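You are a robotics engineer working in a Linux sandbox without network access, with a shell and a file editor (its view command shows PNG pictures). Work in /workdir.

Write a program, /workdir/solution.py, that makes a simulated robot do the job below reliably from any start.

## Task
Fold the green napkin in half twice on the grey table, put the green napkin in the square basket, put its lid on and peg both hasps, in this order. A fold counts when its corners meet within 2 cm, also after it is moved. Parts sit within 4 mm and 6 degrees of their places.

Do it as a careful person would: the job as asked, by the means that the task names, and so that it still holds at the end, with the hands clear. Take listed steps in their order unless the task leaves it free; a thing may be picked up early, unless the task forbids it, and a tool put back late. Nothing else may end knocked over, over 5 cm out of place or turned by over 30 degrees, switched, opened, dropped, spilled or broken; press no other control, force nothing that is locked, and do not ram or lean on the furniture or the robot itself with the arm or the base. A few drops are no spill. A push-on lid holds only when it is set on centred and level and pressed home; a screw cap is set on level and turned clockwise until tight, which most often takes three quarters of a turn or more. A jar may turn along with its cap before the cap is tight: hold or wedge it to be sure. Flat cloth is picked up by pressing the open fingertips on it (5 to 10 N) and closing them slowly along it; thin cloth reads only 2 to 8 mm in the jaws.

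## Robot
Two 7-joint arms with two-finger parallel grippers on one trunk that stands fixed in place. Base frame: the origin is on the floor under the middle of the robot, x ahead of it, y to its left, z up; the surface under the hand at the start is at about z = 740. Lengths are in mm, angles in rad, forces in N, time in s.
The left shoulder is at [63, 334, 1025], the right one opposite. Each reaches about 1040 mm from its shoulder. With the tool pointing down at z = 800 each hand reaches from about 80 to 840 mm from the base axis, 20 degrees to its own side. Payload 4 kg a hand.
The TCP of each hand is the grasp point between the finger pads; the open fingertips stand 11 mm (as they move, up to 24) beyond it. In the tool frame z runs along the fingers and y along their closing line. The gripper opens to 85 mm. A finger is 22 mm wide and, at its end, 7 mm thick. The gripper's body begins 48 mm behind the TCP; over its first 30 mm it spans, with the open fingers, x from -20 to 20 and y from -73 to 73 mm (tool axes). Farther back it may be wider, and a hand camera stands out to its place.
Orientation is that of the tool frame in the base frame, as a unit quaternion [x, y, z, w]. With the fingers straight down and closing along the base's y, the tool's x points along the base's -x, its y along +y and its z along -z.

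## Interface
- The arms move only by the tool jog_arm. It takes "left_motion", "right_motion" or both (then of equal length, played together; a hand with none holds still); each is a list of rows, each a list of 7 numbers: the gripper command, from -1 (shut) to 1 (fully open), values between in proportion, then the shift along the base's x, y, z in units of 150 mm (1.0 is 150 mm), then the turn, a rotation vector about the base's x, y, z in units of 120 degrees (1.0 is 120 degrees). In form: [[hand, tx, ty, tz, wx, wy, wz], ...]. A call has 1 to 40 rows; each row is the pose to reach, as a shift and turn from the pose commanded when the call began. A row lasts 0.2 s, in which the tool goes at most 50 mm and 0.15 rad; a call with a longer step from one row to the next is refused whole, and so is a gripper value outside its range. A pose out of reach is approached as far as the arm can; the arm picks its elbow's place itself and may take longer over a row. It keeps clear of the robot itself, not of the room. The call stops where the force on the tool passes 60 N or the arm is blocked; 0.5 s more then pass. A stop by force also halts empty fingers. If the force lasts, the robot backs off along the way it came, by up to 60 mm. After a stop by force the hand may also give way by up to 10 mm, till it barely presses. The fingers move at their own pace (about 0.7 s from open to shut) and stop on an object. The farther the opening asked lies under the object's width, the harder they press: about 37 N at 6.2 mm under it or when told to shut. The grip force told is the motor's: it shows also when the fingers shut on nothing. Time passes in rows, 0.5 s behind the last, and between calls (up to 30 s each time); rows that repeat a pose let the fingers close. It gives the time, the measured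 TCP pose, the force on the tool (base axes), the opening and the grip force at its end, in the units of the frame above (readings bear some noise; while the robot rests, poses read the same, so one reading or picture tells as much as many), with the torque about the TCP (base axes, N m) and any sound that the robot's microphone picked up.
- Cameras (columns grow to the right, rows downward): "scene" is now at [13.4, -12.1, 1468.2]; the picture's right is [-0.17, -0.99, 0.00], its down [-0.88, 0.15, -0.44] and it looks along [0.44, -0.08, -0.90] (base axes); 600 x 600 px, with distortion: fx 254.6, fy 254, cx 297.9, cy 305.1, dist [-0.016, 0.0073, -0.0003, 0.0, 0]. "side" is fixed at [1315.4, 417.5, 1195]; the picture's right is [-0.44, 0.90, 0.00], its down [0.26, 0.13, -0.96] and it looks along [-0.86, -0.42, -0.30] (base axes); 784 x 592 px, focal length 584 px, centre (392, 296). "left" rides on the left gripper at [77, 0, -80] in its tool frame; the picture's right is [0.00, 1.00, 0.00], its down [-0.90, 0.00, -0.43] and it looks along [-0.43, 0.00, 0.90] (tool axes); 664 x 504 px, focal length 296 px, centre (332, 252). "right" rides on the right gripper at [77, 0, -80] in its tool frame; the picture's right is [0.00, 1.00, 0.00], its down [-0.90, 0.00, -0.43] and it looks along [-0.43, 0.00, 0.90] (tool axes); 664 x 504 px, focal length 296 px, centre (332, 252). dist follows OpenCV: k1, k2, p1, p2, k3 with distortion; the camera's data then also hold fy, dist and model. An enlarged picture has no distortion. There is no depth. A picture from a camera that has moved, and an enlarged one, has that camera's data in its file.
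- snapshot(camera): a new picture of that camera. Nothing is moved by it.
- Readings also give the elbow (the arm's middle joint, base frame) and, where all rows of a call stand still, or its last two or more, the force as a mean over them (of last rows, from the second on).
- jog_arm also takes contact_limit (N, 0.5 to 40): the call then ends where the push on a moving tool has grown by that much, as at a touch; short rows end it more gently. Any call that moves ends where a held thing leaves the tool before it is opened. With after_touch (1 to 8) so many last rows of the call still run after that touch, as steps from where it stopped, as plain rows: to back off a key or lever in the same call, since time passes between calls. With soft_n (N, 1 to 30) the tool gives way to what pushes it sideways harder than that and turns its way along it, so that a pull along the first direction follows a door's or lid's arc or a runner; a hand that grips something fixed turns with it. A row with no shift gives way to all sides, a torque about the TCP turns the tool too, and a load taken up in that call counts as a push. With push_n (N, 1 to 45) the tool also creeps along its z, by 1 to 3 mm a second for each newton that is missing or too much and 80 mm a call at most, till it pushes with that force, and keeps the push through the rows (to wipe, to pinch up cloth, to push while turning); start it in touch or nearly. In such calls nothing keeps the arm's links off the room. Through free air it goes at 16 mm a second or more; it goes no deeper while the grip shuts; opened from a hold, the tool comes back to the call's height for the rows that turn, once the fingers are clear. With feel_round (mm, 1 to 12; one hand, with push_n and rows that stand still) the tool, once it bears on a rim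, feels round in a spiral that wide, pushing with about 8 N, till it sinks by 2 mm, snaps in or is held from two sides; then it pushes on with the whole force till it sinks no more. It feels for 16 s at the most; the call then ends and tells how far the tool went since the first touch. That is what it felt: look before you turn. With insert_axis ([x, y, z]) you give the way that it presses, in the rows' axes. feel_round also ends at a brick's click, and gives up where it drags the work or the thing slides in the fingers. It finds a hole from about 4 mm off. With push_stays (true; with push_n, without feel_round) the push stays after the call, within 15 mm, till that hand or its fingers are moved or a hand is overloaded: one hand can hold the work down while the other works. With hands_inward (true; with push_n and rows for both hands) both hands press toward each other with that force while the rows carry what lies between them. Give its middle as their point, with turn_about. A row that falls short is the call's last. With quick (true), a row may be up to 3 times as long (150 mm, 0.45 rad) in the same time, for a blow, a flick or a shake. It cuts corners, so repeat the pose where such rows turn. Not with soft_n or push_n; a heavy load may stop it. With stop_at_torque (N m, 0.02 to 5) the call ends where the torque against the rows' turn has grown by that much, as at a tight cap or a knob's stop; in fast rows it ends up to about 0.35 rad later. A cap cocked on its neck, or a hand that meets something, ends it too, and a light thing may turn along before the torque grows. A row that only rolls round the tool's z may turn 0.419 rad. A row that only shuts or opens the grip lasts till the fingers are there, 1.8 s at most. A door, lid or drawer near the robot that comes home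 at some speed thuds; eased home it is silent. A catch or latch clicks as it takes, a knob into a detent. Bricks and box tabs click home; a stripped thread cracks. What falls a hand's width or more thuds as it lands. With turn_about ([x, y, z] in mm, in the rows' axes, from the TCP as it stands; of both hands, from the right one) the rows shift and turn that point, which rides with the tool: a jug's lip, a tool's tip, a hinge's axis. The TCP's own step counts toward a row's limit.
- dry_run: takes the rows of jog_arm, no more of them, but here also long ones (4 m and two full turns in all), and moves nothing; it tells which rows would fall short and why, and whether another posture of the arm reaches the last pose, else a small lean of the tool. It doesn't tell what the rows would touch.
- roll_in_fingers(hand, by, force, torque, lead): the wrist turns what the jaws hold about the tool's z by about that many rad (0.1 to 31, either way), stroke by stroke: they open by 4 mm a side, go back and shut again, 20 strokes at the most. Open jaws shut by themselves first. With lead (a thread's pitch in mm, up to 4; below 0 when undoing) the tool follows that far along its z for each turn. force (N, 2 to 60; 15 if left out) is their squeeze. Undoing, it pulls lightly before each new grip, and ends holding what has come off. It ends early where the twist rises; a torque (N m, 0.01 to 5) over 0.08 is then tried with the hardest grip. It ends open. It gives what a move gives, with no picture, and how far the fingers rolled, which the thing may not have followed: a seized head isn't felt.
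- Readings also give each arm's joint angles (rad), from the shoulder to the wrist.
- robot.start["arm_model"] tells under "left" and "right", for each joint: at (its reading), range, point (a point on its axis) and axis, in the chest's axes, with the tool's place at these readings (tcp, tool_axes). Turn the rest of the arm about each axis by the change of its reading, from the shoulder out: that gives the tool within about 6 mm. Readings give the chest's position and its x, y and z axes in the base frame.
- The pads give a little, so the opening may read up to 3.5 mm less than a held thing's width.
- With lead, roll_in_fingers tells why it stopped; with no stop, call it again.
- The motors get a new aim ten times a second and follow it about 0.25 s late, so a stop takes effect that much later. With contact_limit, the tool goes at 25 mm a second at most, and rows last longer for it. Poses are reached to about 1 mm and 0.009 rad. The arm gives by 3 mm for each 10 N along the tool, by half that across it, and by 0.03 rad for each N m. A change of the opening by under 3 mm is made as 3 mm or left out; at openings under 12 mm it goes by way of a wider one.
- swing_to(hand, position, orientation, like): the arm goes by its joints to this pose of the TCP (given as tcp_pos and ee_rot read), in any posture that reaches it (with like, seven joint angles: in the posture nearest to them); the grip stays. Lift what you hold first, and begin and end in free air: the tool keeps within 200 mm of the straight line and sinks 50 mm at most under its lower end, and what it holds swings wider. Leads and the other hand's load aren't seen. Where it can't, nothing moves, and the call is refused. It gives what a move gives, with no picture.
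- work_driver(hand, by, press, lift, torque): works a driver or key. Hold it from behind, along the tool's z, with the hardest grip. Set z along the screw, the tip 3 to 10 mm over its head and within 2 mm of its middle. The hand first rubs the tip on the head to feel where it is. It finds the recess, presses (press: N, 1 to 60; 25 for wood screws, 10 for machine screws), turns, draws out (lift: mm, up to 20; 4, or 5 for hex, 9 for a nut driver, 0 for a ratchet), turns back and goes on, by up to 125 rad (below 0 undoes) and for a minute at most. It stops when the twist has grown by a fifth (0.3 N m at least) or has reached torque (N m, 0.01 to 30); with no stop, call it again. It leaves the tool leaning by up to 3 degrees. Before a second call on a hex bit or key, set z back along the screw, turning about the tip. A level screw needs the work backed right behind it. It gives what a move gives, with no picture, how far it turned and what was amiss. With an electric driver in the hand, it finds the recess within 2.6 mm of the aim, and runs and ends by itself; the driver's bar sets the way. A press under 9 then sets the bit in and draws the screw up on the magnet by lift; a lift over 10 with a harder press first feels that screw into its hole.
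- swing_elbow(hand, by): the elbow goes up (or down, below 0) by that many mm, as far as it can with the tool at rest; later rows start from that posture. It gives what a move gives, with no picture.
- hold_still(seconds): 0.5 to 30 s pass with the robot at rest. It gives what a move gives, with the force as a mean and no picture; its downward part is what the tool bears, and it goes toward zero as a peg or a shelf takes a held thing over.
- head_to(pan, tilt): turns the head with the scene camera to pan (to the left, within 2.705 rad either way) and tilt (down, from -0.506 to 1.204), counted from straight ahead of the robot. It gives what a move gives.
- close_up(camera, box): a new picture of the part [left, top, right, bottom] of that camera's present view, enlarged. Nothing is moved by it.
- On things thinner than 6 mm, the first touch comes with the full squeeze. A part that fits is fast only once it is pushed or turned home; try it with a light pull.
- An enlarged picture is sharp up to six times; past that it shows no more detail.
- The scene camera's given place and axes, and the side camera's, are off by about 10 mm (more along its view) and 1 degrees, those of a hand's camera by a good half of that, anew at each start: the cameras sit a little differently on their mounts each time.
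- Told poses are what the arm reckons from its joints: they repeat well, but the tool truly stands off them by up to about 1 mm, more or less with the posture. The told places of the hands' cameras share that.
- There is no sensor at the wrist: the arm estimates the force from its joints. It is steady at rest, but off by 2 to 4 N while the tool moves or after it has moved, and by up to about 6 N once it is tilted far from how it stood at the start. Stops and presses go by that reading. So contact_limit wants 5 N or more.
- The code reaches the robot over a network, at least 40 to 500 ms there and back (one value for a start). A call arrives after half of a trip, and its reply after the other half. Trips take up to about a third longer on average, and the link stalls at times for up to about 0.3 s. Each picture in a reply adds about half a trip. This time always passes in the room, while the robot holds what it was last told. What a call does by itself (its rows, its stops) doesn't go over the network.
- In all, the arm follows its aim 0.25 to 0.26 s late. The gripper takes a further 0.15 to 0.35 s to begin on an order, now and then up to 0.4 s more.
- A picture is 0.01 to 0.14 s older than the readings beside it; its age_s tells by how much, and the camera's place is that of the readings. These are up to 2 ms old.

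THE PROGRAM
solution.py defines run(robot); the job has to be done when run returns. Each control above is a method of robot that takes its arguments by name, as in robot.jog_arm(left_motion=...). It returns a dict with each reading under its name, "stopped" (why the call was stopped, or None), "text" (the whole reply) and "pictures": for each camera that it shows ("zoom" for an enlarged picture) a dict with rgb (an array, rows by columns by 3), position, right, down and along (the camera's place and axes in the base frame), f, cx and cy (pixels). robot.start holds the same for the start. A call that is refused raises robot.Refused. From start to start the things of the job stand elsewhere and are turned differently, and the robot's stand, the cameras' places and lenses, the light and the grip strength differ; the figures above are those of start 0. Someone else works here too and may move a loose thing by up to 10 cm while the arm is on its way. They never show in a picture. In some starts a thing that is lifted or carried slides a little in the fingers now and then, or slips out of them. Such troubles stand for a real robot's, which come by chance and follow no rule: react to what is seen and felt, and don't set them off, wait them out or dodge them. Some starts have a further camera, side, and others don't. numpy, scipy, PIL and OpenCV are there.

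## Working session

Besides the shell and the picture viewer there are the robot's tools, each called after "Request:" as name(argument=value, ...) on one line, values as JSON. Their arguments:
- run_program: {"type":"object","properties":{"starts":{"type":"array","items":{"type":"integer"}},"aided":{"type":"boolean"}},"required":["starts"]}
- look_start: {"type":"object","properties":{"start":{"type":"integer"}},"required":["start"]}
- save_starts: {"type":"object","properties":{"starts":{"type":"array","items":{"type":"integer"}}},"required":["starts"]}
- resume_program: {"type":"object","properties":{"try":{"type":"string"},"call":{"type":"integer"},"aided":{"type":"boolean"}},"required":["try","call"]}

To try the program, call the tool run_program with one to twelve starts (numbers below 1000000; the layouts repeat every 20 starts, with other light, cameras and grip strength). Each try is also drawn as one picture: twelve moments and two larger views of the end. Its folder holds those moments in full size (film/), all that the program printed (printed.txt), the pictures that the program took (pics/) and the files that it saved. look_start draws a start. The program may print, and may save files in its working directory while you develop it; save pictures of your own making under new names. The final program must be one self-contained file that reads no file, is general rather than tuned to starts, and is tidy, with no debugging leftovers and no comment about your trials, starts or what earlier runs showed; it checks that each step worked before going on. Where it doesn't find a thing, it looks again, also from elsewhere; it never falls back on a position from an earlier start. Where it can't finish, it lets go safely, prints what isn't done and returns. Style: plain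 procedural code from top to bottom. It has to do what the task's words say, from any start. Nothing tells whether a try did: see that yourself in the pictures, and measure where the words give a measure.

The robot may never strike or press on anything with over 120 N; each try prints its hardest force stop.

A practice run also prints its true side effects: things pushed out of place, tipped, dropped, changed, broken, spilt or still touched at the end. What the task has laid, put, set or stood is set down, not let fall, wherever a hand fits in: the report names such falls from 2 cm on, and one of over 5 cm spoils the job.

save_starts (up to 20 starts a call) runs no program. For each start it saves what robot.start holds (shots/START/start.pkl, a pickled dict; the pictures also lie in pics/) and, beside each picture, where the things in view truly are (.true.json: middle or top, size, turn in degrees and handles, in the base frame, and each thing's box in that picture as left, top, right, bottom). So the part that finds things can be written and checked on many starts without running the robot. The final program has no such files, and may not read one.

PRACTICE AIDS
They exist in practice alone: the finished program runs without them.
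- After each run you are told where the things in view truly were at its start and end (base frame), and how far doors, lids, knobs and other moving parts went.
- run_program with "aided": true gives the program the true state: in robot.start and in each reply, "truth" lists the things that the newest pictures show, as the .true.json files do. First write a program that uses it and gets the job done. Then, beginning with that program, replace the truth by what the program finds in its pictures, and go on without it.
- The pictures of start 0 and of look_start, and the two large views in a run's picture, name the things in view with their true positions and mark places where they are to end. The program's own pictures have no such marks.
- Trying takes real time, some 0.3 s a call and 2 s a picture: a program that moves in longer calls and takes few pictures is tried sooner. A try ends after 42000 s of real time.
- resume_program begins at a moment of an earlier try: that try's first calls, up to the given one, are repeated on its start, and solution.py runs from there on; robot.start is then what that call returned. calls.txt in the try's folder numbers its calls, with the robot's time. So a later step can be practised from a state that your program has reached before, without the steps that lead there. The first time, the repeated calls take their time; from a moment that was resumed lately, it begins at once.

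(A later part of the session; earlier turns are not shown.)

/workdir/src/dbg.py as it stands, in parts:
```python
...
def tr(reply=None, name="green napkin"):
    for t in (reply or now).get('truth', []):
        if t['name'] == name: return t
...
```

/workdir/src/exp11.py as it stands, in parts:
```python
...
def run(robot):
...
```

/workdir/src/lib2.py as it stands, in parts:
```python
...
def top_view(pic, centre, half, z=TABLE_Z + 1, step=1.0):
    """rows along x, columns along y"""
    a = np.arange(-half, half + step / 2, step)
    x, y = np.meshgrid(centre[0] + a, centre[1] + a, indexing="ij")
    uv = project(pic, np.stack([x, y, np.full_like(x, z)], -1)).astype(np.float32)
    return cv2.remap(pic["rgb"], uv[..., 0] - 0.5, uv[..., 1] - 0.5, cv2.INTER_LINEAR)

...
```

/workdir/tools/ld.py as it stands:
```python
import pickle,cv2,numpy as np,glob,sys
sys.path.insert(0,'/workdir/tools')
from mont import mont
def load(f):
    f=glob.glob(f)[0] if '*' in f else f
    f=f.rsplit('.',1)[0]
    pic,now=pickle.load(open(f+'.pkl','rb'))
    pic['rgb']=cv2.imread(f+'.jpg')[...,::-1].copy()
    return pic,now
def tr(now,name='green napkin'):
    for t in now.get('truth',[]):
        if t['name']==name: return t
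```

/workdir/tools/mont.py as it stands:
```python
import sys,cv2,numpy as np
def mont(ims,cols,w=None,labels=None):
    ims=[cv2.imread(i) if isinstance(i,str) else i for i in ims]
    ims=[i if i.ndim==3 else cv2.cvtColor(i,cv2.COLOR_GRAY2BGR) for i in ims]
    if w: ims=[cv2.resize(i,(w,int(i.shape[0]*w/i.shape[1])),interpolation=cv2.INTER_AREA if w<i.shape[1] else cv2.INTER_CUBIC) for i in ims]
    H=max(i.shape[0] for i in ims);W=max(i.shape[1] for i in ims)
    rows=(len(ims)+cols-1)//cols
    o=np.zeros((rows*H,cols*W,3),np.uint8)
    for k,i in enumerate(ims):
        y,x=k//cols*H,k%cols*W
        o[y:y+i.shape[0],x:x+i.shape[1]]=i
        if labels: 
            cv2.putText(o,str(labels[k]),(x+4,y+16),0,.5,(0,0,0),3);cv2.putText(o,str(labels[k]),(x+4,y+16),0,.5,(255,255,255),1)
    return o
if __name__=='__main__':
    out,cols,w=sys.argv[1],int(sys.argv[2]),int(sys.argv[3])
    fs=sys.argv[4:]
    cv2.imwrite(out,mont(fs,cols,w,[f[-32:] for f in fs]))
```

Request:
run_program(starts=[6,9,13,26,29,46,49,66,69,86,89,33], aided=true)

```text
start 6: the program ran to its end; ended at 56 s after 37 calls; force stops 0; side effects: picnic napkin is still touched; picture: runs/024_start6/film.png
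truly, at the start (base frame, mm): green napkin middle [450.0, -59.0, 759.0], its own corners [[432.0, -29.0, 741.0], [350.0, -119.0, 741.0], [485.0, -195.0, 741.0], [565.0, 42.0, 741.0]], 35% lying open; grey table top [585.0, -140.0, 740.0], turned -90.0 degrees; square basket top [506.0, -314.0, 745.0], turned -84.0 degrees; plaited basket middle [506.0, -314.0, 770.0], turned -84.0 degrees; plaited lid middle [436.0, 302.0, 759.0], turned 58.0 degrees; basket peg middle [306.0, -303.0, 760.0], turned -115.0 degrees; basket peg middle [287.0, -444.0, 760.0], turned -89.0 degrees; folded blue t-shirt middle [431.0, -605.0, 771.0], turned -89.0 degrees; folded blue t-shirt middle [430.0, -613.0, 750.0], turned -91.0 degrees
truly, at the end (base frame, mm): green napkin middle [475.0, 60.0, 852.0], its own corners [[452.0, 21.0, 741.0], [384.0, 12.0, 741.0], [540.0, 71.0, 819.0], [509.0, 43.0, 933.0]], 13% lying open; grey table top [585.0, -140.0, 740.0], turned -90.0 degrees; square basket top [506.0, -314.0, 745.0], turned -84.0 degrees; plaited basket middle [506.0, -314.0, 770.0], turned -84.0 degrees; plaited lid middle [436.0, 302.0, 759.0], turned 58.0 degrees; basket peg middle [306.0, -303.0, 760.0], turned -115.0 degrees; basket peg middle [287.0, -444.0, 760.0], turned -89.0 degrees

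start 9: the program ran to its end; ended at 62 s after 37 calls; force stops 0; side effects: picnic napkin is still touched; picture: runs/024_start9/film.png
truly, at the start (base frame, mm): green napkin middle [568.0, 9.0, 759.0], its own corners [[525.0, 31.0, 741.0], [459.0, -59.0, 749.0], [600.0, -146.0, 741.0], [663.0, 107.0, 741.0]], 34% lying open; grey table top [635.0, -90.0, 740.0], turned -90.0 degrees; square basket top [577.0, -287.0, 745.0], turned -87.0 degrees; plaited basket middle [577.0, -287.0, 770.0], turned -87.0 degrees; plaited lid middle [487.0, 410.0, 759.0], turned -106.0 degrees; basket peg middle [343.0, -225.0, 760.0], turned -59.0 degrees; basket peg middle [358.0, -392.0, 760.0], turned -69.0 degrees; folded blue t-shirt middle [481.0, -555.0, 771.0], turned -89.0 degrees; folded blue t-shirt middle [480.0, -563.0, 750.0], turned -91.0 degrees
truly, at the end (base frame, mm): green napkin middle [481.0, 65.0, 872.0], its own corners [[462.0, 150.0, 741.0], [487.0, 0.0, 741.0], [518.0, 21.0, 818.0], [498.0, 17.0, 922.0]], 13% lying open; grey table top [635.0, -90.0, 740.0], turned -90.0 degrees; square basket top [577.0, -287.0, 745.0], turned -87.0 degrees; plaited basket middle [577.0, -287.0, 770.0], turned -87.0 degrees; plaited lid middle [487.0, 410.0, 759.0], turned -106.0 degrees; basket peg middle [343.0, -225.0, 760.0], turned -59.0 degrees; basket peg middle [358.0, -392.0, 760.0], turned -69.0 degrees

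start 13: the program ran to its end; ended at 67 s after 38 calls; force stops 0; side effects: picnic napkin is still touched; picture: runs/024_start13/film.png
truly, at the start (base frame, mm): green napkin middle [541.0, 16.0, 758.0], its own corners [[506.0, 38.0, 741.0], [433.0, -15.0, 741.0], [618.0, -83.0, 741.0], [617.0, 119.0, 741.0]], 34% lying open; grey table top [635.0, -90.0, 740.0], turned -90.0 degrees; square basket top [584.0, -287.0, 745.0], turned -97.0 degrees; plaited basket middle [584.0, -287.0, 770.0], turned -97.0 degrees; plaited lid middle [496.0, 360.0, 759.0], turned -18.0 degrees; basket peg middle [350.0, -252.0, 760.0], turned -83.0 degrees; basket peg middle [339.0, -385.0, 760.0], turned -94.0 degrees; folded blue t-shirt middle [481.0, -555.0, 771.0], turned -89.0 degrees; folded blue t-shirt middle [480.0, -563.0, 750.0], turned -91.0 degrees
truly, at the end (base frame, mm): green napkin middle [487.0, 75.0, 859.0], its own corners [[563.0, 69.0, 741.0], [448.0, 121.0, 741.0], [470.0, 82.0, 798.0], [495.0, 29.0, 959.0]], 12% lying open; grey table top [635.0, -90.0, 740.0], turned -90.0 degrees; square basket top [584.0, -287.0, 745.0], turned -97.0 degrees; plaited basket middle [584.0, -287.0, 770.0], turned -97.0 degrees; plaited lid middle [496.0, 360.0, 759.0], turned -18.0 degrees; basket peg middle [350.0, -252.0, 760.0], turned -83.0 degrees; basket peg middle [339.0, -385.0, 760.0], turned -94.0 degrees

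start 26: the program ran to its end; ended at 54 s after 20 calls; force stops 0; side effects: none; picture: runs/024_start26/film.png
truly, at the start (base frame, mm): green napkin middle [450.0, -59.0, 759.0], its own corners [[432.0, -29.0, 741.0], [350.0, -119.0, 741.0], [485.0, -195.0, 741.0], [565.0, 41.0, 741.0]], 35% lying open; grey table top [585.0, -140.0, 740.0], turned -90.0 degrees; square basket top [506.0, -315.0, 745.0], turned -84.0 degrees; plaited basket middle [506.0, -315.0, 770.0], turned -84.0 degrees; plaited lid middle [436.0, 302.0, 759.0], turned 58.0 degrees; basket peg middle [306.0, -303.0, 760.0], turned -115.0 degrees; basket peg middle [287.0, -444.0, 760.0], turned -89.0 degrees; folded blue t-shirt middle [431.0, -605.0, 771.0], turned -89.0 degrees; folded blue t-shirt middle [430.0, -613.0, 750.0], turned -91.0 degrees
truly, at the end (base frame, mm): green napkin middle [451.0, -57.0, 758.0], its own corners [[432.0, -29.0, 741.0], [350.0, -119.0, 741.0], [485.0, -196.0, 741.0], [576.0, 49.0, 741.0]], 37% lying open; grey table top [585.0, -140.0, 740.0], turned -90.0 degrees; square basket top [506.0, -315.0, 745.0], turned -84.0 degrees; plaited basket middle [506.0, -315.0, 770.0], turned -84.0 degrees; plaited lid middle [436.0, 302.0, 759.0], turned 58.0 degrees; basket peg middle [306.0, -303.0, 760.0], turned -115.0 degrees; basket peg middle [287.0, -444.0, 760.0], turned -89.0 degrees; folded blue t-shirt middle [431.0, -605.0, 771.0], turned -89.0 degrees; folded blue t-shirt middle [430.0, -613.0, 750.0], turned -91.0 degrees

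start 29: the program ran to its end; ended at 54 s after 20 calls; force stops 0; side effects: none; picture: runs/024_start29/film.png
truly, at the start (base frame, mm): green napkin middle [568.0, 9.0, 759.0], its own corners [[525.0, 31.0, 741.0], [459.0, -59.0, 749.0], [600.0, -146.0, 741.0], [663.0, 107.0, 741.0]], 34% lying open; grey table top [635.0, -90.0, 740.0], turned -90.0 degrees; square basket top [577.0, -287.0, 745.0], turned -87.0 degrees; plaited basket middle [577.0, -287.0, 770.0], turned -87.0 degrees; plaited lid middle [487.0, 410.0, 759.0], turned -106.0 degrees; basket peg middle [343.0, -225.0, 760.0], turned -59.0 degrees; basket peg middle [358.0, -392.0, 760.0], turned -69.0 degrees; folded blue t-shirt middle [481.0, -555.0, 771.0], turned -89.0 degrees; folded blue t-shirt middle [480.0, -563.0, 750.0], turned -91.0 degrees
truly, at the end (base frame, mm): green napkin middle [567.0, 5.0, 759.0], its own corners [[524.0, 31.0, 741.0], [459.0, -59.0, 749.0], [600.0, -146.0, 741.0], [661.0, 81.0, 741.0]], 31% lying open; grey table top [635.0, -90.0, 740.0], turned -90.0 degrees; square basket top [577.0, -287.0, 745.0], turned -87.0 degrees; plaited basket middle [577.0, -287.0, 770.0], turned -87.0 degrees; plaited lid middle [487.0, 410.0, 759.0], turned -106.0 degrees; basket peg middle [343.0, -225.0, 760.0], turned -59.0 degrees; basket peg middle [358.0, -392.0, 760.0], turned -69.0 degrees; folded blue t-shirt middle [481.0, -555.0, 771.0], turned -89.0 degrees; folded blue t-shirt middle [480.0, -563.0, 750.0], turned -91.0 degrees

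start 46: the program ran to its end; ended at 77 s after 34 calls; force stops 0; side effects: none; picture: runs/024_start46/film.png
truly, at the start (base frame, mm): green napkin middle [450.0, -59.0, 759.0], its own corners [[432.0, -29.0, 741.0], [350.0, -119.0, 741.0], [485.0, -195.0, 741.0], [565.0, 41.0, 741.0]], 35% lying open; grey table top [585.0, -140.0, 740.0], turned -90.0 degrees; square basket top [506.0, -315.0, 745.0], turned -84.0 degrees; plaited basket middle [506.0, -315.0, 770.0], turned -84.0 degrees; plaited lid middle [436.0, 302.0, 759.0], turned 58.0 degrees; basket peg middle [306.0, -303.0, 760.0], turned -115.0 degrees; basket peg middle [287.0, -444.0, 760.0], turned -89.0 degrees; folded blue t-shirt middle [431.0, -605.0, 771.0], turned -89.0 degrees; folded blue t-shirt middle [430.0, -613.0, 750.0], turned -91.0 degrees
truly, at the end (base frame, mm): green napkin middle [456.0, -49.0, 756.0], its own corners [[431.0, -28.0, 741.0], [350.0, -120.0, 741.0], [487.0, -197.0, 744.0], [577.0, 60.0, 741.0]], 39% lying open; grey table top [585.0, -140.0, 740.0], turned -90.0 degrees; square basket top [506.0, -315.0, 745.0], turned -84.0 degrees; plaited basket middle [506.0, -315.0, 770.0], turned -84.0 degrees; plaited lid middle [436.0, 302.0, 759.0], turned 58.0 degrees; basket peg middle [306.0, -303.0, 760.0], turned -115.0 degrees; basket peg middle [287.0, -444.0, 760.0], turned -89.0 degrees; folded blue t-shirt middle [431.0, -605.0, 771.0], turned -89.0 degrees; folded blue t-shirt middle [430.0, -613.0, 750.0], turned -91.0 degrees

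start 49: the program ran to its end; ended at 93 s after 34 calls; force stops 0; side effects: none; picture: runs/024_start49/film.png
truly, at the start (base frame, mm): green napkin middle [568.0, 9.0, 759.0], its own corners [[525.0, 31.0, 741.0], [459.0, -59.0, 749.0], [600.0, -146.0, 741.0], [663.0, 107.0, 741.0]], 34% lying open; grey table top [635.0, -90.0, 740.0], turned -90.0 degrees; square basket top [577.0, -287.0, 745.0], turned -87.0 degrees; plaited basket middle [577.0, -287.0, 770.0], turned -87.0 degrees; plaited lid middle [487.0, 410.0, 759.0], turned -106.0 degrees; basket peg middle [343.0, -225.0, 760.0], turned -59.0 degrees; basket peg middle [358.0, -392.0, 760.0], turned -69.0 degrees; folded blue t-shirt middle [481.0, -555.0, 771.0], turned -89.0 degrees; folded blue t-shirt middle [480.0, -563.0, 750.0], turned -91.0 degrees
truly, at the end (base frame, mm): green napkin middle [572.0, 14.0, 757.0], its own corners [[524.0, 33.0, 741.0], [459.0, -60.0, 750.0], [599.0, -147.0, 742.0], [677.0, 111.0, 744.0]], 39% lying open; grey table top [635.0, -90.0, 740.0], turned -90.0 degrees; square basket top [577.0, -287.0, 745.0], turned -87.0 degrees; plaited basket middle [577.0, -287.0, 770.0], turned -87.0 degrees; plaited lid middle [487.0, 410.0, 759.0], turned -106.0 degrees; basket peg middle [343.0, -225.0, 760.0], turned -59.0 degrees; basket peg middle [358.0, -392.0, 760.0], turned -69.0 degrees; folded blue t-shirt middle [481.0, -555.0, 771.0], turned -89.0 degrees; folded blue t-shirt middle [480.0, -563.0, 750.0], turned -91.0 degrees

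start 66: the program ran to its end; ended at 101 s after 40 calls; force stops 0; side effects: none; picture: runs/024_start66/film.png
truly, at the start (base frame, mm): green napkin middle [450.0, -59.0, 759.0], its own corners [[432.0, -29.0, 741.0], [350.0, -119.0, 741.0], [485.0, -195.0, 741.0], [565.0, 41.0, 741.0]], 35% lying open; grey table top [585.0, -140.0, 740.0], turned -90.0 degrees; square basket top [506.0, -315.0, 745.0], turned -84.0 degrees; plaited basket middle [506.0, -315.0, 770.0], turned -84.0 degrees; plaited lid middle [436.0, 302.0, 759.0], turned 58.0 degrees; basket peg middle [306.0, -303.0, 760.0], turned -115.0 degrees; basket peg middle [287.0, -444.0, 760.0], turned -89.0 degrees; folded blue t-shirt middle [431.0, -605.0, 771.0], turned -89.0 degrees; folded blue t-shirt middle [430.0, -613.0, 750.0], turned -91.0 degrees; small yellow t-shirt middle [793.0, -631.0, 772.0], its own corners (two of the hem, then the upper outer ends) [[714.0, -636.0, 741.0], [786.0, -627.0, 741.0], [842.0, -729.0, 741.0], [738.0, -554.0, 741.0]], the middle of its top edge [877.0, -653.0, 745.0], 20% lying open
truly, at the end (base frame, mm): green napkin middle [465.0, -41.0, 754.0], its own corners [[434.0, -26.0, 741.0], [350.0, -118.0, 741.0], [519.0, -193.0, 748.0], [579.0, 72.0, 742.0]], 39% lying open; grey table top [585.0, -140.0, 740.0], turned -90.0 degrees; square basket top [506.0, -315.0, 745.0], turned -84.0 degrees; plaited basket middle [506.0, -315.0, 770.0], turned -84.0 degrees; plaited lid middle [436.0, 302.0, 759.0], turned 58.0 degrees; basket peg middle [306.0, -303.0, 760.0], turned -115.0 degrees; basket peg middle [287.0, -444.0, 760.0], turned -89.0 degrees; folded blue t-shirt middle [431.0, -605.0, 771.0], turned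 -89.0 degrees; folded blue t-shirt middle [430.0, -613.0, 750.0], turned -91.0 degrees

start 69: the program ran to its end; ended at 109 s after 41 calls; force stops 0; side effects: none; picture: runs/024_start69/film.png
truly, at the start (base frame, mm): green napkin middle [568.0, 9.0, 759.0], its own corners [[525.0, 32.0, 741.0], [459.0, -59.0, 749.0], [600.0, -146.0, 741.0], [663.0, 107.0, 741.0]], 34% lying open; grey table top [635.0, -90.0, 740.0], turned -90.0 degrees; square basket top [577.0, -287.0, 745.0], turned -87.0 degrees; plaited basket middle [577.0, -287.0, 770.0], turned -87.0 degrees; plaited lid middle [487.0, 410.0, 759.0], turned -106.0 degrees; basket peg middle [343.0, -225.0, 760.0], turned -59.0 degrees; basket peg middle [358.0, -392.0, 760.0], turned -69.0 degrees; folded blue t-shirt middle [481.0, -555.0, 771.0], turned -89.0 degrees; folded blue t-shirt middle [480.0, -563.0, 750.0], turned -91.0 degrees
truly, at the end (base frame, mm): green napkin middle [575.0, 19.0, 756.0], its own corners [[527.0, 34.0, 741.0], [460.0, -60.0, 755.0], [643.0, -137.0, 742.0], [673.0, 134.0, 741.0]], 36% lying open; grey table top [635.0, -90.0, 740.0], turned -90.0 degrees; square basket top [577.0, -287.0, 745.0], turned -87.0 degrees; plaited basket middle [577.0, -287.0, 770.0], turned -87.0 degrees; plaited lid middle [487.0, 410.0, 759.0], turned -106.0 degrees; basket peg middle [343.0, -225.0, 760.0], turned -59.0 degrees; basket peg middle [358.0, -392.0, 760.0], turned -69.0 degrees; folded blue t-shirt middle [481.0, -555.0, 771.0], turned -89.0 degrees; folded blue t-shirt middle [480.0, -563.0, 750.0], turned -91.0 degrees

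start 86: the program ran to its end; ended at 87 s after 40 calls; force stops 0; side effects: none; picture: runs/024_start86/film.png
truly, at the start (base frame, mm): green napkin middle [450.0, -59.0, 759.0], its own corners [[432.0, -29.0, 741.0], [350.0, -119.0, 741.0], [485.0, -195.0, 741.0], [565.0, 42.0, 741.0]], 35% lying open; grey table top [585.0, -140.0, 740.0], turned -90.0 degrees; square basket top [506.0, -314.0, 745.0], turned -84.0 degrees; plaited basket middle [506.0, -314.0, 770.0], turned -84.0 degrees; plaited lid middle [436.0, 302.0, 759.0], turned 58.0 degrees; basket peg middle [306.0, -303.0, 760.0], turned -115.0 degrees; basket peg middle [287.0, -444.0, 760.0], turned -89.0 degrees; folded blue t-shirt middle [431.0, -605.0, 771.0], turned -89.0 degrees; folded blue t-shirt middle [430.0, -613.0, 750.0], turned -91.0 degrees
truly, at the end (base frame, mm): green napkin middle [452.0, -47.0, 756.0], its own corners [[431.0, -28.0, 741.0], [350.0, -121.0, 741.0], [488.0, -197.0, 744.0], [570.0, 81.0, 741.0]], 40% lying open; grey table top [585.0, -140.0, 740.0], turned -90.0 degrees; square basket top [506.0, -314.0, 745.0], turned -84.0 degrees; plaited basket middle [506.0, -314.0, 770.0], turned -84.0 degrees; plaited lid middle [436.0, 302.0, 759.0], turned 58.0 degrees; basket peg middle [306.0, -303.0, 760.0], turned -115.0 degrees; basket peg middle [287.0, -444.0, 760.0], turned -89.0 degrees; folded blue t-shirt middle [431.0, -605.0, 771.0], turned -89.0 degrees; folded blue t-shirt middle [430.0, -613.0, 750.0], turned -91.0 degrees

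start 89: the program ran to its end; ended at 101 s after 40 calls; force stops 0; side effects: none; picture: runs/024_start89/film.png
truly, at the start (base frame, mm): green napkin middle [568.0, 9.0, 759.0], its own corners [[525.0, 31.0, 741.0], [459.0, -59.0, 749.0], [600.0, -146.0, 741.0], [663.0, 107.0, 741.0]], 34% lying open; grey table top [635.0, -90.0, 740.0], turned -90.0 degrees; square basket top [577.0, -287.0, 745.0], turned -87.0 degrees; plaited basket middle [577.0, -287.0, 770.0], turned -87.0 degrees; plaited lid middle [487.0, 410.0, 759.0], turned -106.0 degrees; basket peg middle [343.0, -225.0, 760.0], turned -59.0 degrees; basket peg middle [358.0, -392.0, 760.0], turned -69.0 degrees; folded blue t-shirt middle [481.0, -555.0, 771.0], turned -89.0 degrees; folded blue t-shirt middle [480.0, -563.0, 750.0], turned -91.0 degrees
truly, at the end (base frame, mm): green napkin middle [574.0, 17.0, 757.0], its own corners [[527.0, 33.0, 741.0], [460.0, -61.0, 752.0], [611.0, -145.0, 742.0], [707.0, 150.0, 744.0]], 41% lying open; grey table top [635.0, -90.0, 740.0], turned -90.0 degrees; square basket top [577.0, -287.0, 745.0], turned -87.0 degrees; plaited basket middle [577.0, -287.0, 770.0], turned -87.0 degrees; plaited lid middle [487.0, 410.0, 759.0], turned -106.0 degrees; basket peg middle [343.0, -225.0, 760.0], turned -59.0 degrees; basket peg middle [358.0, -392.0, 760.0], turned -69.0 degrees; folded blue t-shirt middle [481.0, -555.0, 771.0], turned -89.0 degrees; folded blue t-shirt middle [480.0, -563.0, 750.0], turned -91.0 degrees

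start 33: the program ran to its end; ended at 102 s after 40 calls; force stops 0; side effects: none; picture: runs/024_start33/film.png
truly, at the start (base frame, mm): green napkin middle [541.0, 16.0, 758.0], its own corners [[506.0, 38.0, 741.0], [433.0, -15.0, 741.0], [618.0, -83.0, 741.0], [617.0, 119.0, 741.0]], 34% lying open; grey table top [635.0, -90.0, 740.0], turned -90.0 degrees; square basket top [584.0, -287.0, 745.0], turned -97.0 degrees; plaited basket middle [584.0, -287.0, 770.0], turned -97.0 degrees; plaited lid middle [496.0, 360.0, 759.0], turned -18.0 degrees; basket peg middle [350.0, -252.0, 760.0], turned -83.0 degrees; basket peg middle [339.0, -385.0, 760.0], turned -94.0 degrees; folded blue t-shirt middle [481.0, -555.0, 771.0], turned -89.0 degrees; folded blue t-shirt middle [480.0, -563.0, 750.0], turned -91.0 degrees
truly, at the end (base frame, mm): green napkin middle [548.0, 24.0, 756.0], its own corners [[504.0, 37.0, 741.0], [433.0, -15.0, 740.0], [647.0, -61.0, 741.0], [666.0, 137.0, 741.0]], 35% lying open; grey table top [635.0, -90.0, 740.0], turned -90.0 degrees; square basket top [584.0, -287.0, 745.0], turned -97.0 degrees; plaited basket middle [584.0, -287.0, 770.0], turned -97.0 degrees; plaited lid middle [496.0, 360.0, 759.0], turned -18.0 degrees; basket peg middle [350.0, -252.0, 760.0], turned -83.0 degrees; basket peg middle [339.0, -385.0, 760.0], turned -94.0 degrees; folded blue t-shirt middle [481.0, -555.0, 771.0], turned -89.0 degrees; folded blue t-shirt middle [480.0, -563.0, 750.0], turned -91.0 degrees
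```

```bash
cd /workdir && cat > tools/ear2.py <<'E'
import sys,glob,re,os
sys.path.insert(0,'/workdir/tools')
from sv import *
ims=[];labs=[]; cols=int(sys.argv[2])
for s in sys.argv[3:]:
    for f in sorted(glob.glob(f'/workdir/runs/{sys.argv[1]}_start{s}/p*_left_*.jpg')):
        if 'mid' in f: continue
        p,n=load(f); c=np.array(tr(n)['own_corners'][3],float)
        v=top_view(p,c[:2],50,step=0.25)[::-1,::-1,::-1].copy(); cv2.circle(v,(200,200),4,(0,0,255),-1); ims.append(v); labs.append(s+' '+f.split('_')[-1][:-4]+' z%d'%c[2])
    while len(ims)%cols: ims.append(ims[0]*0); labs.append('')
cv2.imwrite('/workdir/v/a.png',mont(ims,cols,190,labs))
E
python3 tools/ear2.py 024 10 26 29 >/dev/null; python3 - <<'E'
import subprocess,cv2,numpy as np
subprocess.run('python3 tools/ear2.py 024 5 26 29 46 49 66 69 86 89 33'.split())
a=cv2.imread('v/a.png'); h=a.shape[0]//9; a=np.r_[a,a[:h]*0]; cv2.imwrite('v/a.png',np.concatenate([a[:5*h],a[5*h:]],1))
E
python3 tools/mont.py v/b.png 5 370 runs/024_start{6,9,13}/p*zoom.jpg
```

```text
(no output)
```

View /workdir/v/a.png

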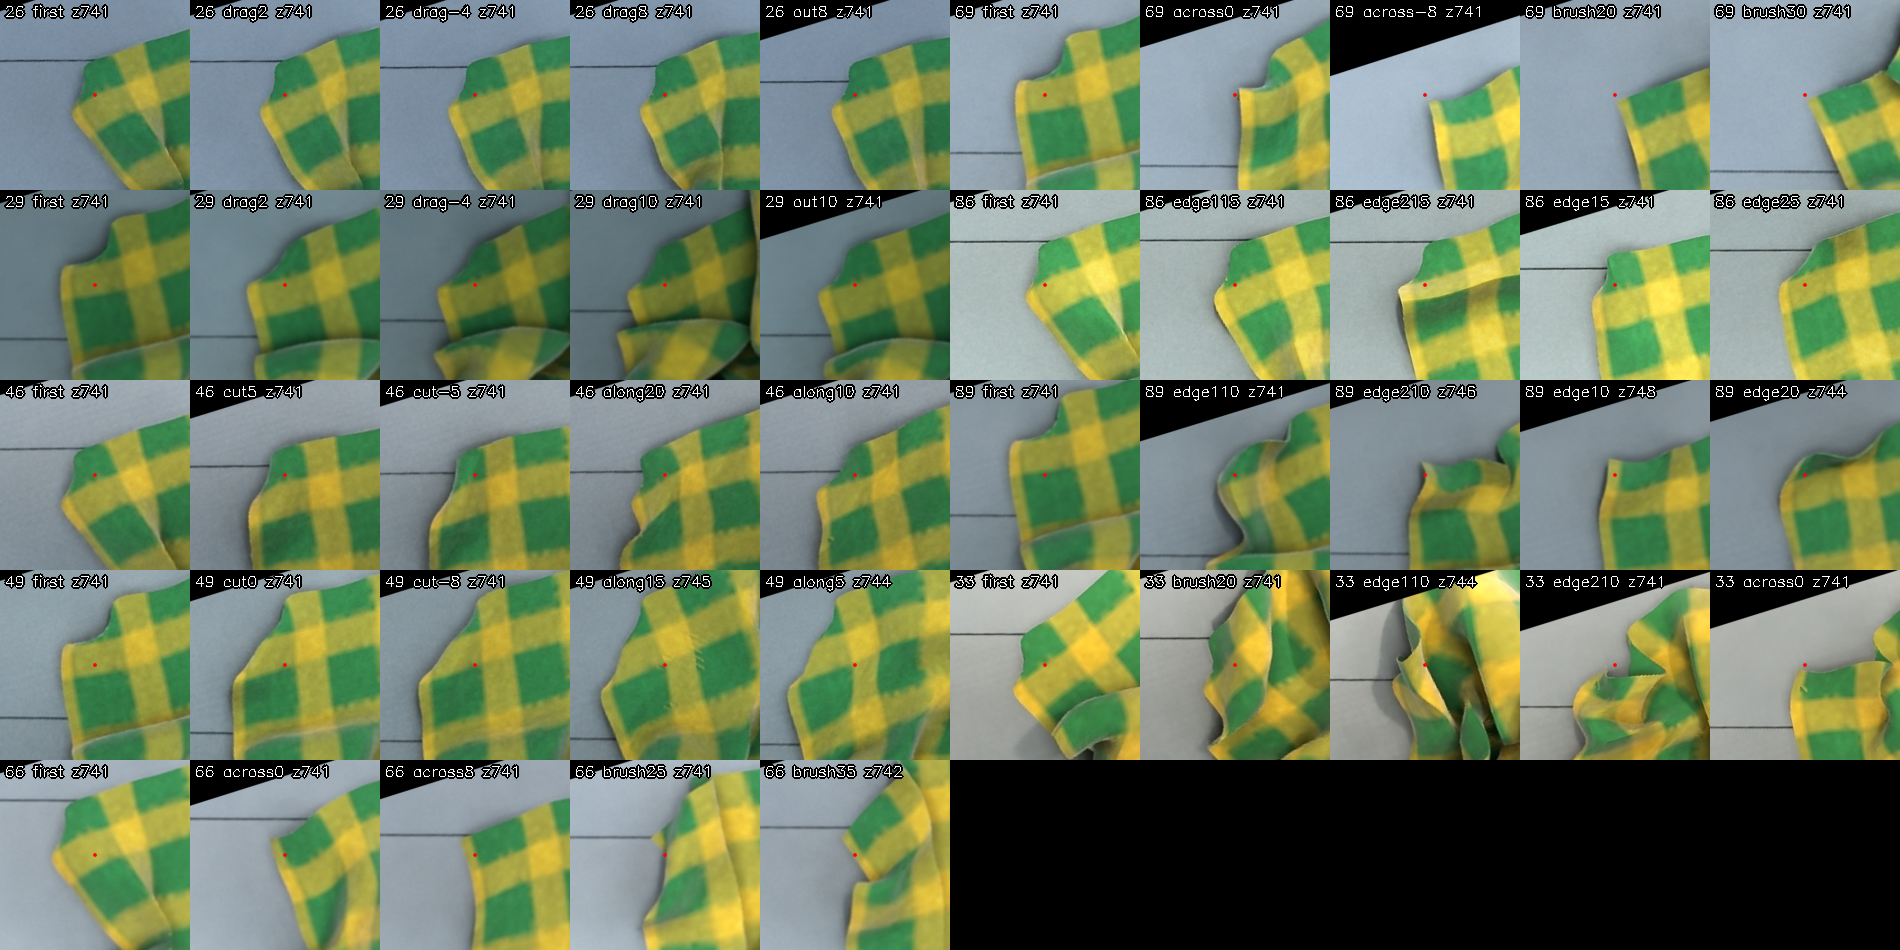

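View /workdir/v/b.png

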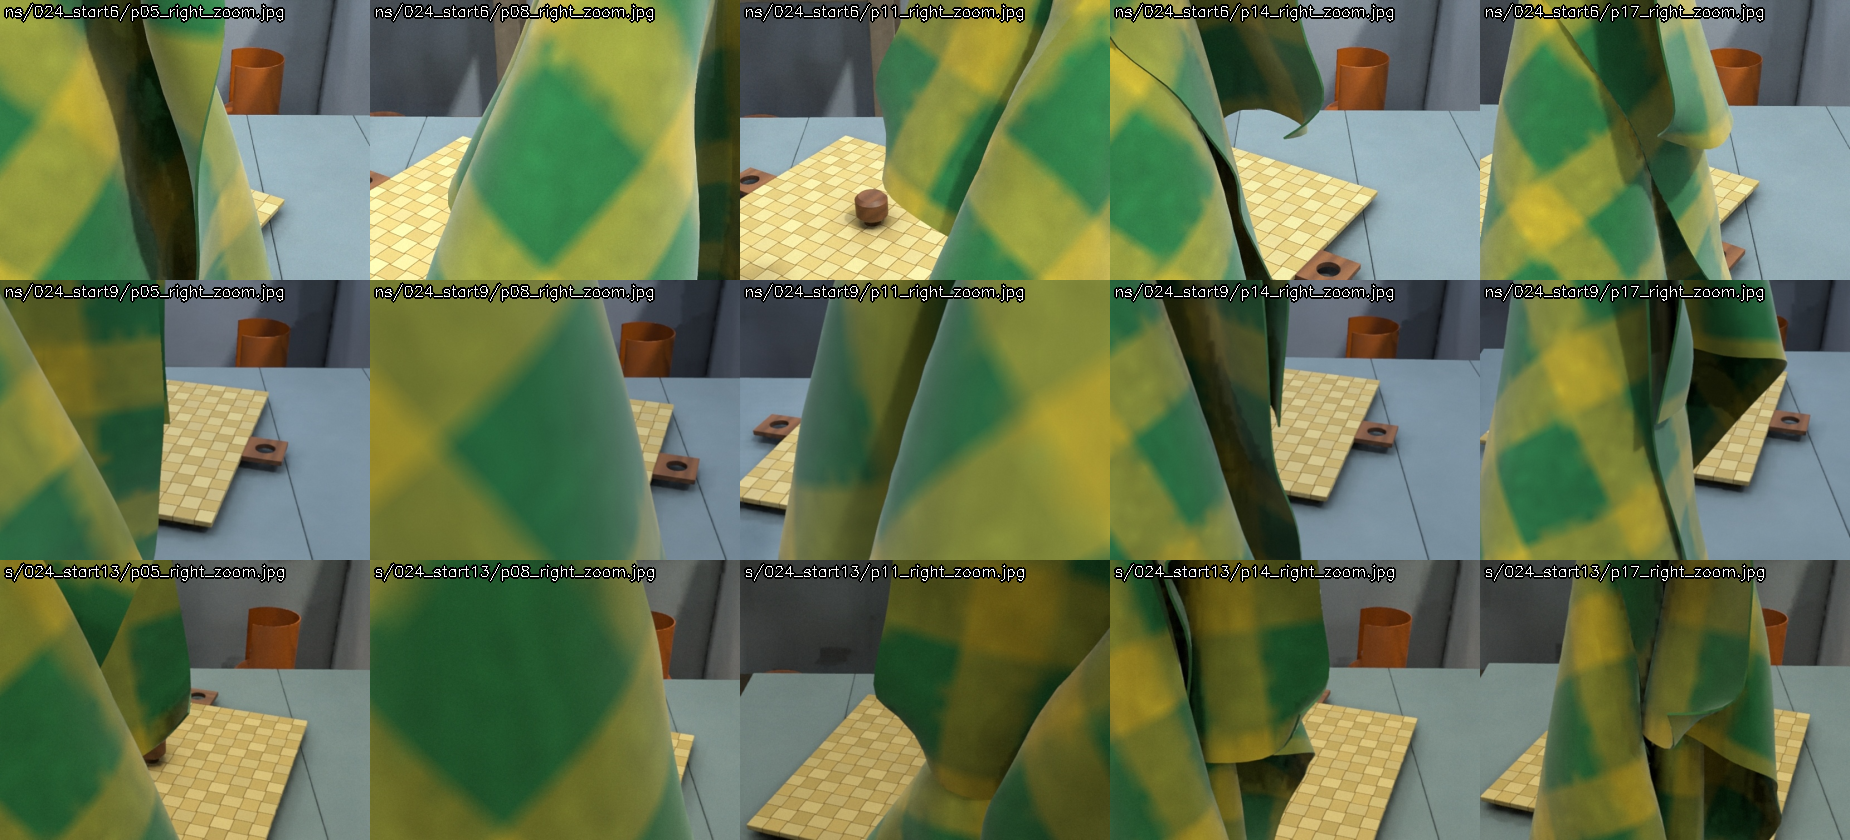

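```bash
cd /workdir && grep -E "lid down|SHORT|knob" runs/022_start10/log.txt | cut -c1-150; sed -n 1,60p src/exp8.py; grep -E "PINCH|gathered" runs/024_start{66,69}/log.txt | cut -c1-140
```

```text
    p10_left_knob [[535, 23, 741], [485, -81, 741], [668, -80, 741], [624, 110, 741]] 0.32 797.0
SHORT left [12.4  0. ] [449. 362. 782.] [-0.255, 0.604, -0.239, 2.025, 0.271, 0.541, 0.272]
lid down t=36.2 wall=105 l [449.1, 361.9, 794.4] F[-5, 2, 27] w25.5 g35 q3 -0.2 q7 0.3
SHORT left [1.183e+01 1.000e-02] [449. 362. 900.] [-0.33, 0.415, -0.323, 1.93, 0.171, 0.819, 0.367]
    p12_left_knob [[535, 23, 741], [485, -81, 741], [668, -80, 741], [624, 110, 741]] 0.32 797.0
SHORT left [1.248e+01 1.000e-02] [444. 362. 782.] [-0.161, 0.583, -0.106, 2.044, 0.124, 0.513, -0.239]
lid down t=45.5 wall=131 l [445.4, 361.6, 794.4] F[-6, 0, 26] w25.5 g34 q3 -0.1 q7 -0.2
SHORT left [1.206e+01 1.000e-02] [445. 362. 900.] [-0.195, 0.391, -0.143, 1.946, 0.072, 0.808, -0.188]
def corners_log(tag):
    t = tr()
    c = np.array(t['own_corners']); d = np.linalg.norm(c[:, None] - c, axis=2)
    log('##', tag, c.astype(int).tolist(), 'open', t['lies_open'], 'top', t['top_z'], 'dist', np.sort(d[np.triu_indices(4, 1)]).round().astype(int).tolist())
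def reach_at(W): return TIP - 57.15 + np.sqrt(57.15 ** 2 - (W / 2 - 5) ** 2)
def pair(middle, span, z, line, lean=(0, 0), splay=0.03):
    poses = {}
    for h in HANDS:
        rot = tool(line + np.pi * (h == "right"), lean + SIDE[h] * splay * unit(line))
        poses[h] = at(middle + SIDE[h] * span / 2 * unit(line), z) - TIP * rot.apply(UP), rot
    return poses
def see(robot, tag):
    rep(tag); snap(robot, 'left', tag=tag); corners_log(tag)
def gather(robot, middle, span, line, W, plough, floor, splay, shut):
    carry(robot, [{h: p + (W,) for h, p in pair(middle, span, z, line).items()} for z in (810, floor - TIP + reach_at(W) + 4)])
    ws = [W] * 5 + list(np.linspace(W, 14, int((W - 14) / 7) + 1)[1:])
    play(robot, {h: [(where(h) + at(plough, 0) * (W - w) / 2, facing(h), w) for w in ws] for h in HANDS}, push_n=9); rep('PINCH')
    middle = middle + np.array(plough) * (W - 14) / 2
    play(robot, {h: [(where(h) + 10 * UP, facing(h), 18)] for h in HANDS}); see(robot, 'gather')
    carry(robot, [pair(middle, span, TABLE_Z + 6, line, splay=splay)])
    play(robot, {h: [(where(h), facing(h), shut)] for h in HANDS}); see(robot, 'shut')
    return middle
def release(robot, line):
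    move(robot, speed=100, **{h: [(None, None, 20), (None,), (where(h) - 45 * facing(h).apply(UP),), (where(h) - 45 * facing(h).apply(UP) + 40 * UP, tool(line + (h == 'right') * np.pi))] for h in HANDS})
def run(robot):
    note(robot.start)
    grip.update(left=50, right=50)
    W, inset, splay, shut, lean, W2, off2 = PARAMS
    log(PARAMS)
    c = P(466.6, 21.7); yaw = -0.0307
    move(robot, left=[(at(c + (90, 130), 950), tool(0))], right=[(at(c + (-90, -130), 950), tool(0.8))])
    span = 178 - inset - 22; middle = c + (22 - inset) / 2 * unit(yaw)
    gather(robot, middle, span, yaw, W, (0, 0), TABLE_Z, splay, shut)
    end, way, line = P(440, 160), P(0, 1), 0
    carry(robot, [pair(middle, span, 930, yaw), pair(end - 290 * way, span + 1, 925, line)]); see(robot, 'hang')
    carry(robot, [pair(end - back * way, span, z, line, lean * s * way) for back, z, s in ((265, 878, 0), (190, 868, 0.2), (100, 825, 0.6), (0, 753, 1))], speed=200); see(robot, 'laid')
    release(robot, line); see(robot, 'free'); log(tr()['corners'])
    edge = max(p[1] for p in tr()['corners'])
    middle = gather(robot, P(end[0], edge - off2), span, line, W2, -way, TABLE_Z + 4, splay, shut)
    carry(robot, [pair(middle - 60 * way, span, 910, line), pair(end - 175 * way, span, 910, line)]); see(robot, 'hang2')
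    carry(robot, [pair(end - (175 - s) * way, span, 740 + z, line, 0.2 * k * way) for s, z, k in ((0, 118, 0), (50, 108, 0.2), (110, 70, 0.5), (175, 12, 1))], speed=200); see(robot, 'laid2')
    release(robot, line)
    move(robot, left=[(P(450, 90, 930),)], right=[(P(380, -200, 960),)])
    see(robot, 'end')
runs/024_start66/log.txt:gathered t=28.4 wall=100 l [566.6, 40.0, 765.2] F[0, 1, 9] w12.6 g1 q3 -0.2 q7 1.2 | r [479.4, -399.7, 1089.7] F[0,
runs/024_start66/log.txt:PINCH t=31.5 wall=123 l [564.5, 40.9, 767.5] F[1, 0, -1] w1.9 g35 q3 -0.2 q7 1.2 | r [479.6, -399.7, 1089.6] F[0, 0
runs/024_start66/log.txt:gathered t=50.2 wall=220 l [573.2, 49.9, 765.4] F[-2, 1, 9] w12.9 g1 q3 -0.3 q7 1.2 | r [479.9, -400.0, 1090.1] F[0
runs/024_start66/log.txt:PINCH t=53.3 wall=245 l [572.8, 50.7, 767.3] F[-2, 1, 0] w1.5 g24 q3 -0.3 q7 1.2 | r [480.2, -399.9, 1090.0] F[0, 0
runs/024_start66/log.txt:gathered t=69.4 wall=324 l [576.9, 43.9, 765.3] F[-3, -1, 10] w11.8 g1 q3 0.1 q7 -0.1 | r [480.0, -400.0, 1090.1] F
runs/024_start66/log.txt:PINCH t=72.3 wall=341 l [575.3, 46.6, 767.0] F[0, 1, 0] w1.9 g34 q3 0.1 q7 -0.1 | r [480.2, -400.0, 1090.0] F[1, 0,
runs/024_start66/log.txt:gathered t=87.4 wall=436 l [577.3, 36.0, 766.0] F[1, 3, 9] w13.3 g2 q3 0.0 q7 -0.2 | r [480.0, -399.9, 1090.1] F[1,
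runs/024_start66/log.txt:PINCH t=90.8 wall=464 l [573.4, 35.8, 766.9] F[0, 1, 0] w1.5 g35 q3 0.0 q7 -0.2 | r [480.2, -400.0, 1090.0] F[0, 1,
runs/024_start69/log.txt:gathered t=29.1 wall=106 l [665.1, 105.0, 765.7] F[0, 0, 10] w13.9 g1 q3 -0.3 q7 1.6 | r [479.8, -399.9, 1089.8] F[
runs/024_start69/log.txt:PINCH t=32.3 wall=136 l [662.4, 106.9, 765.6] F[0, 0, 2] w1.9 g25 q3 -0.3 q7 1.6 | r [480.0, -399.9, 1089.7] F[0, -
runs/024_start69/log.txt:gathered t=51.7 wall=232 l [675.4, 137.1, 764.6] F[0, 0, 6] w13.9 g0 q3 -0.3 q7 1.6 | r [479.9, -399.9, 1089.7] F[0
runs/024_start69/log.txt:PINCH t=54.3 wall=246 l [674.3, 137.3, 768.6] F[0, 0, -1] w1.7 g26 q3 -0.3 q7 1.6 | r [480.0, -399.9, 1089.7] F[-1,
runs/024_start69/log.txt:gathered t=70.5 wall=312 l [683.5, 128.8, 765.5] F[-1, -3, 9] w12.0 g1 q3 0.0 q7 0.3 | r [479.8, -400.0, 1089.7] F[
runs/024_start69/log.txt:PINCH t=77.3 wall=357 l [682.2, 132.8, 766.0] F[-1, -1, 0] w2.4 g2 q3 0.0 q7 0.3 | r [480.0, -399.9, 1089.7] F[0, 1
runs/024_start69/log.txt:gathered t=93.3 wall=451 l [676.9, 117.7, 765.2] F[-1, 0, 10] w13.7 g2 q3 0.0 q7 0.2 | r [479.8, -400.0, 1089.8] F[
runs/024_start69/log.txt:PINCH t=100.1 wall=504 l [674.7, 120.1, 765.4] F[-1, 0, 2] w2.4 g7 q3 0.0 q7 0.2 | r [480.0, -399.9, 1089.7] F[-2, 
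```

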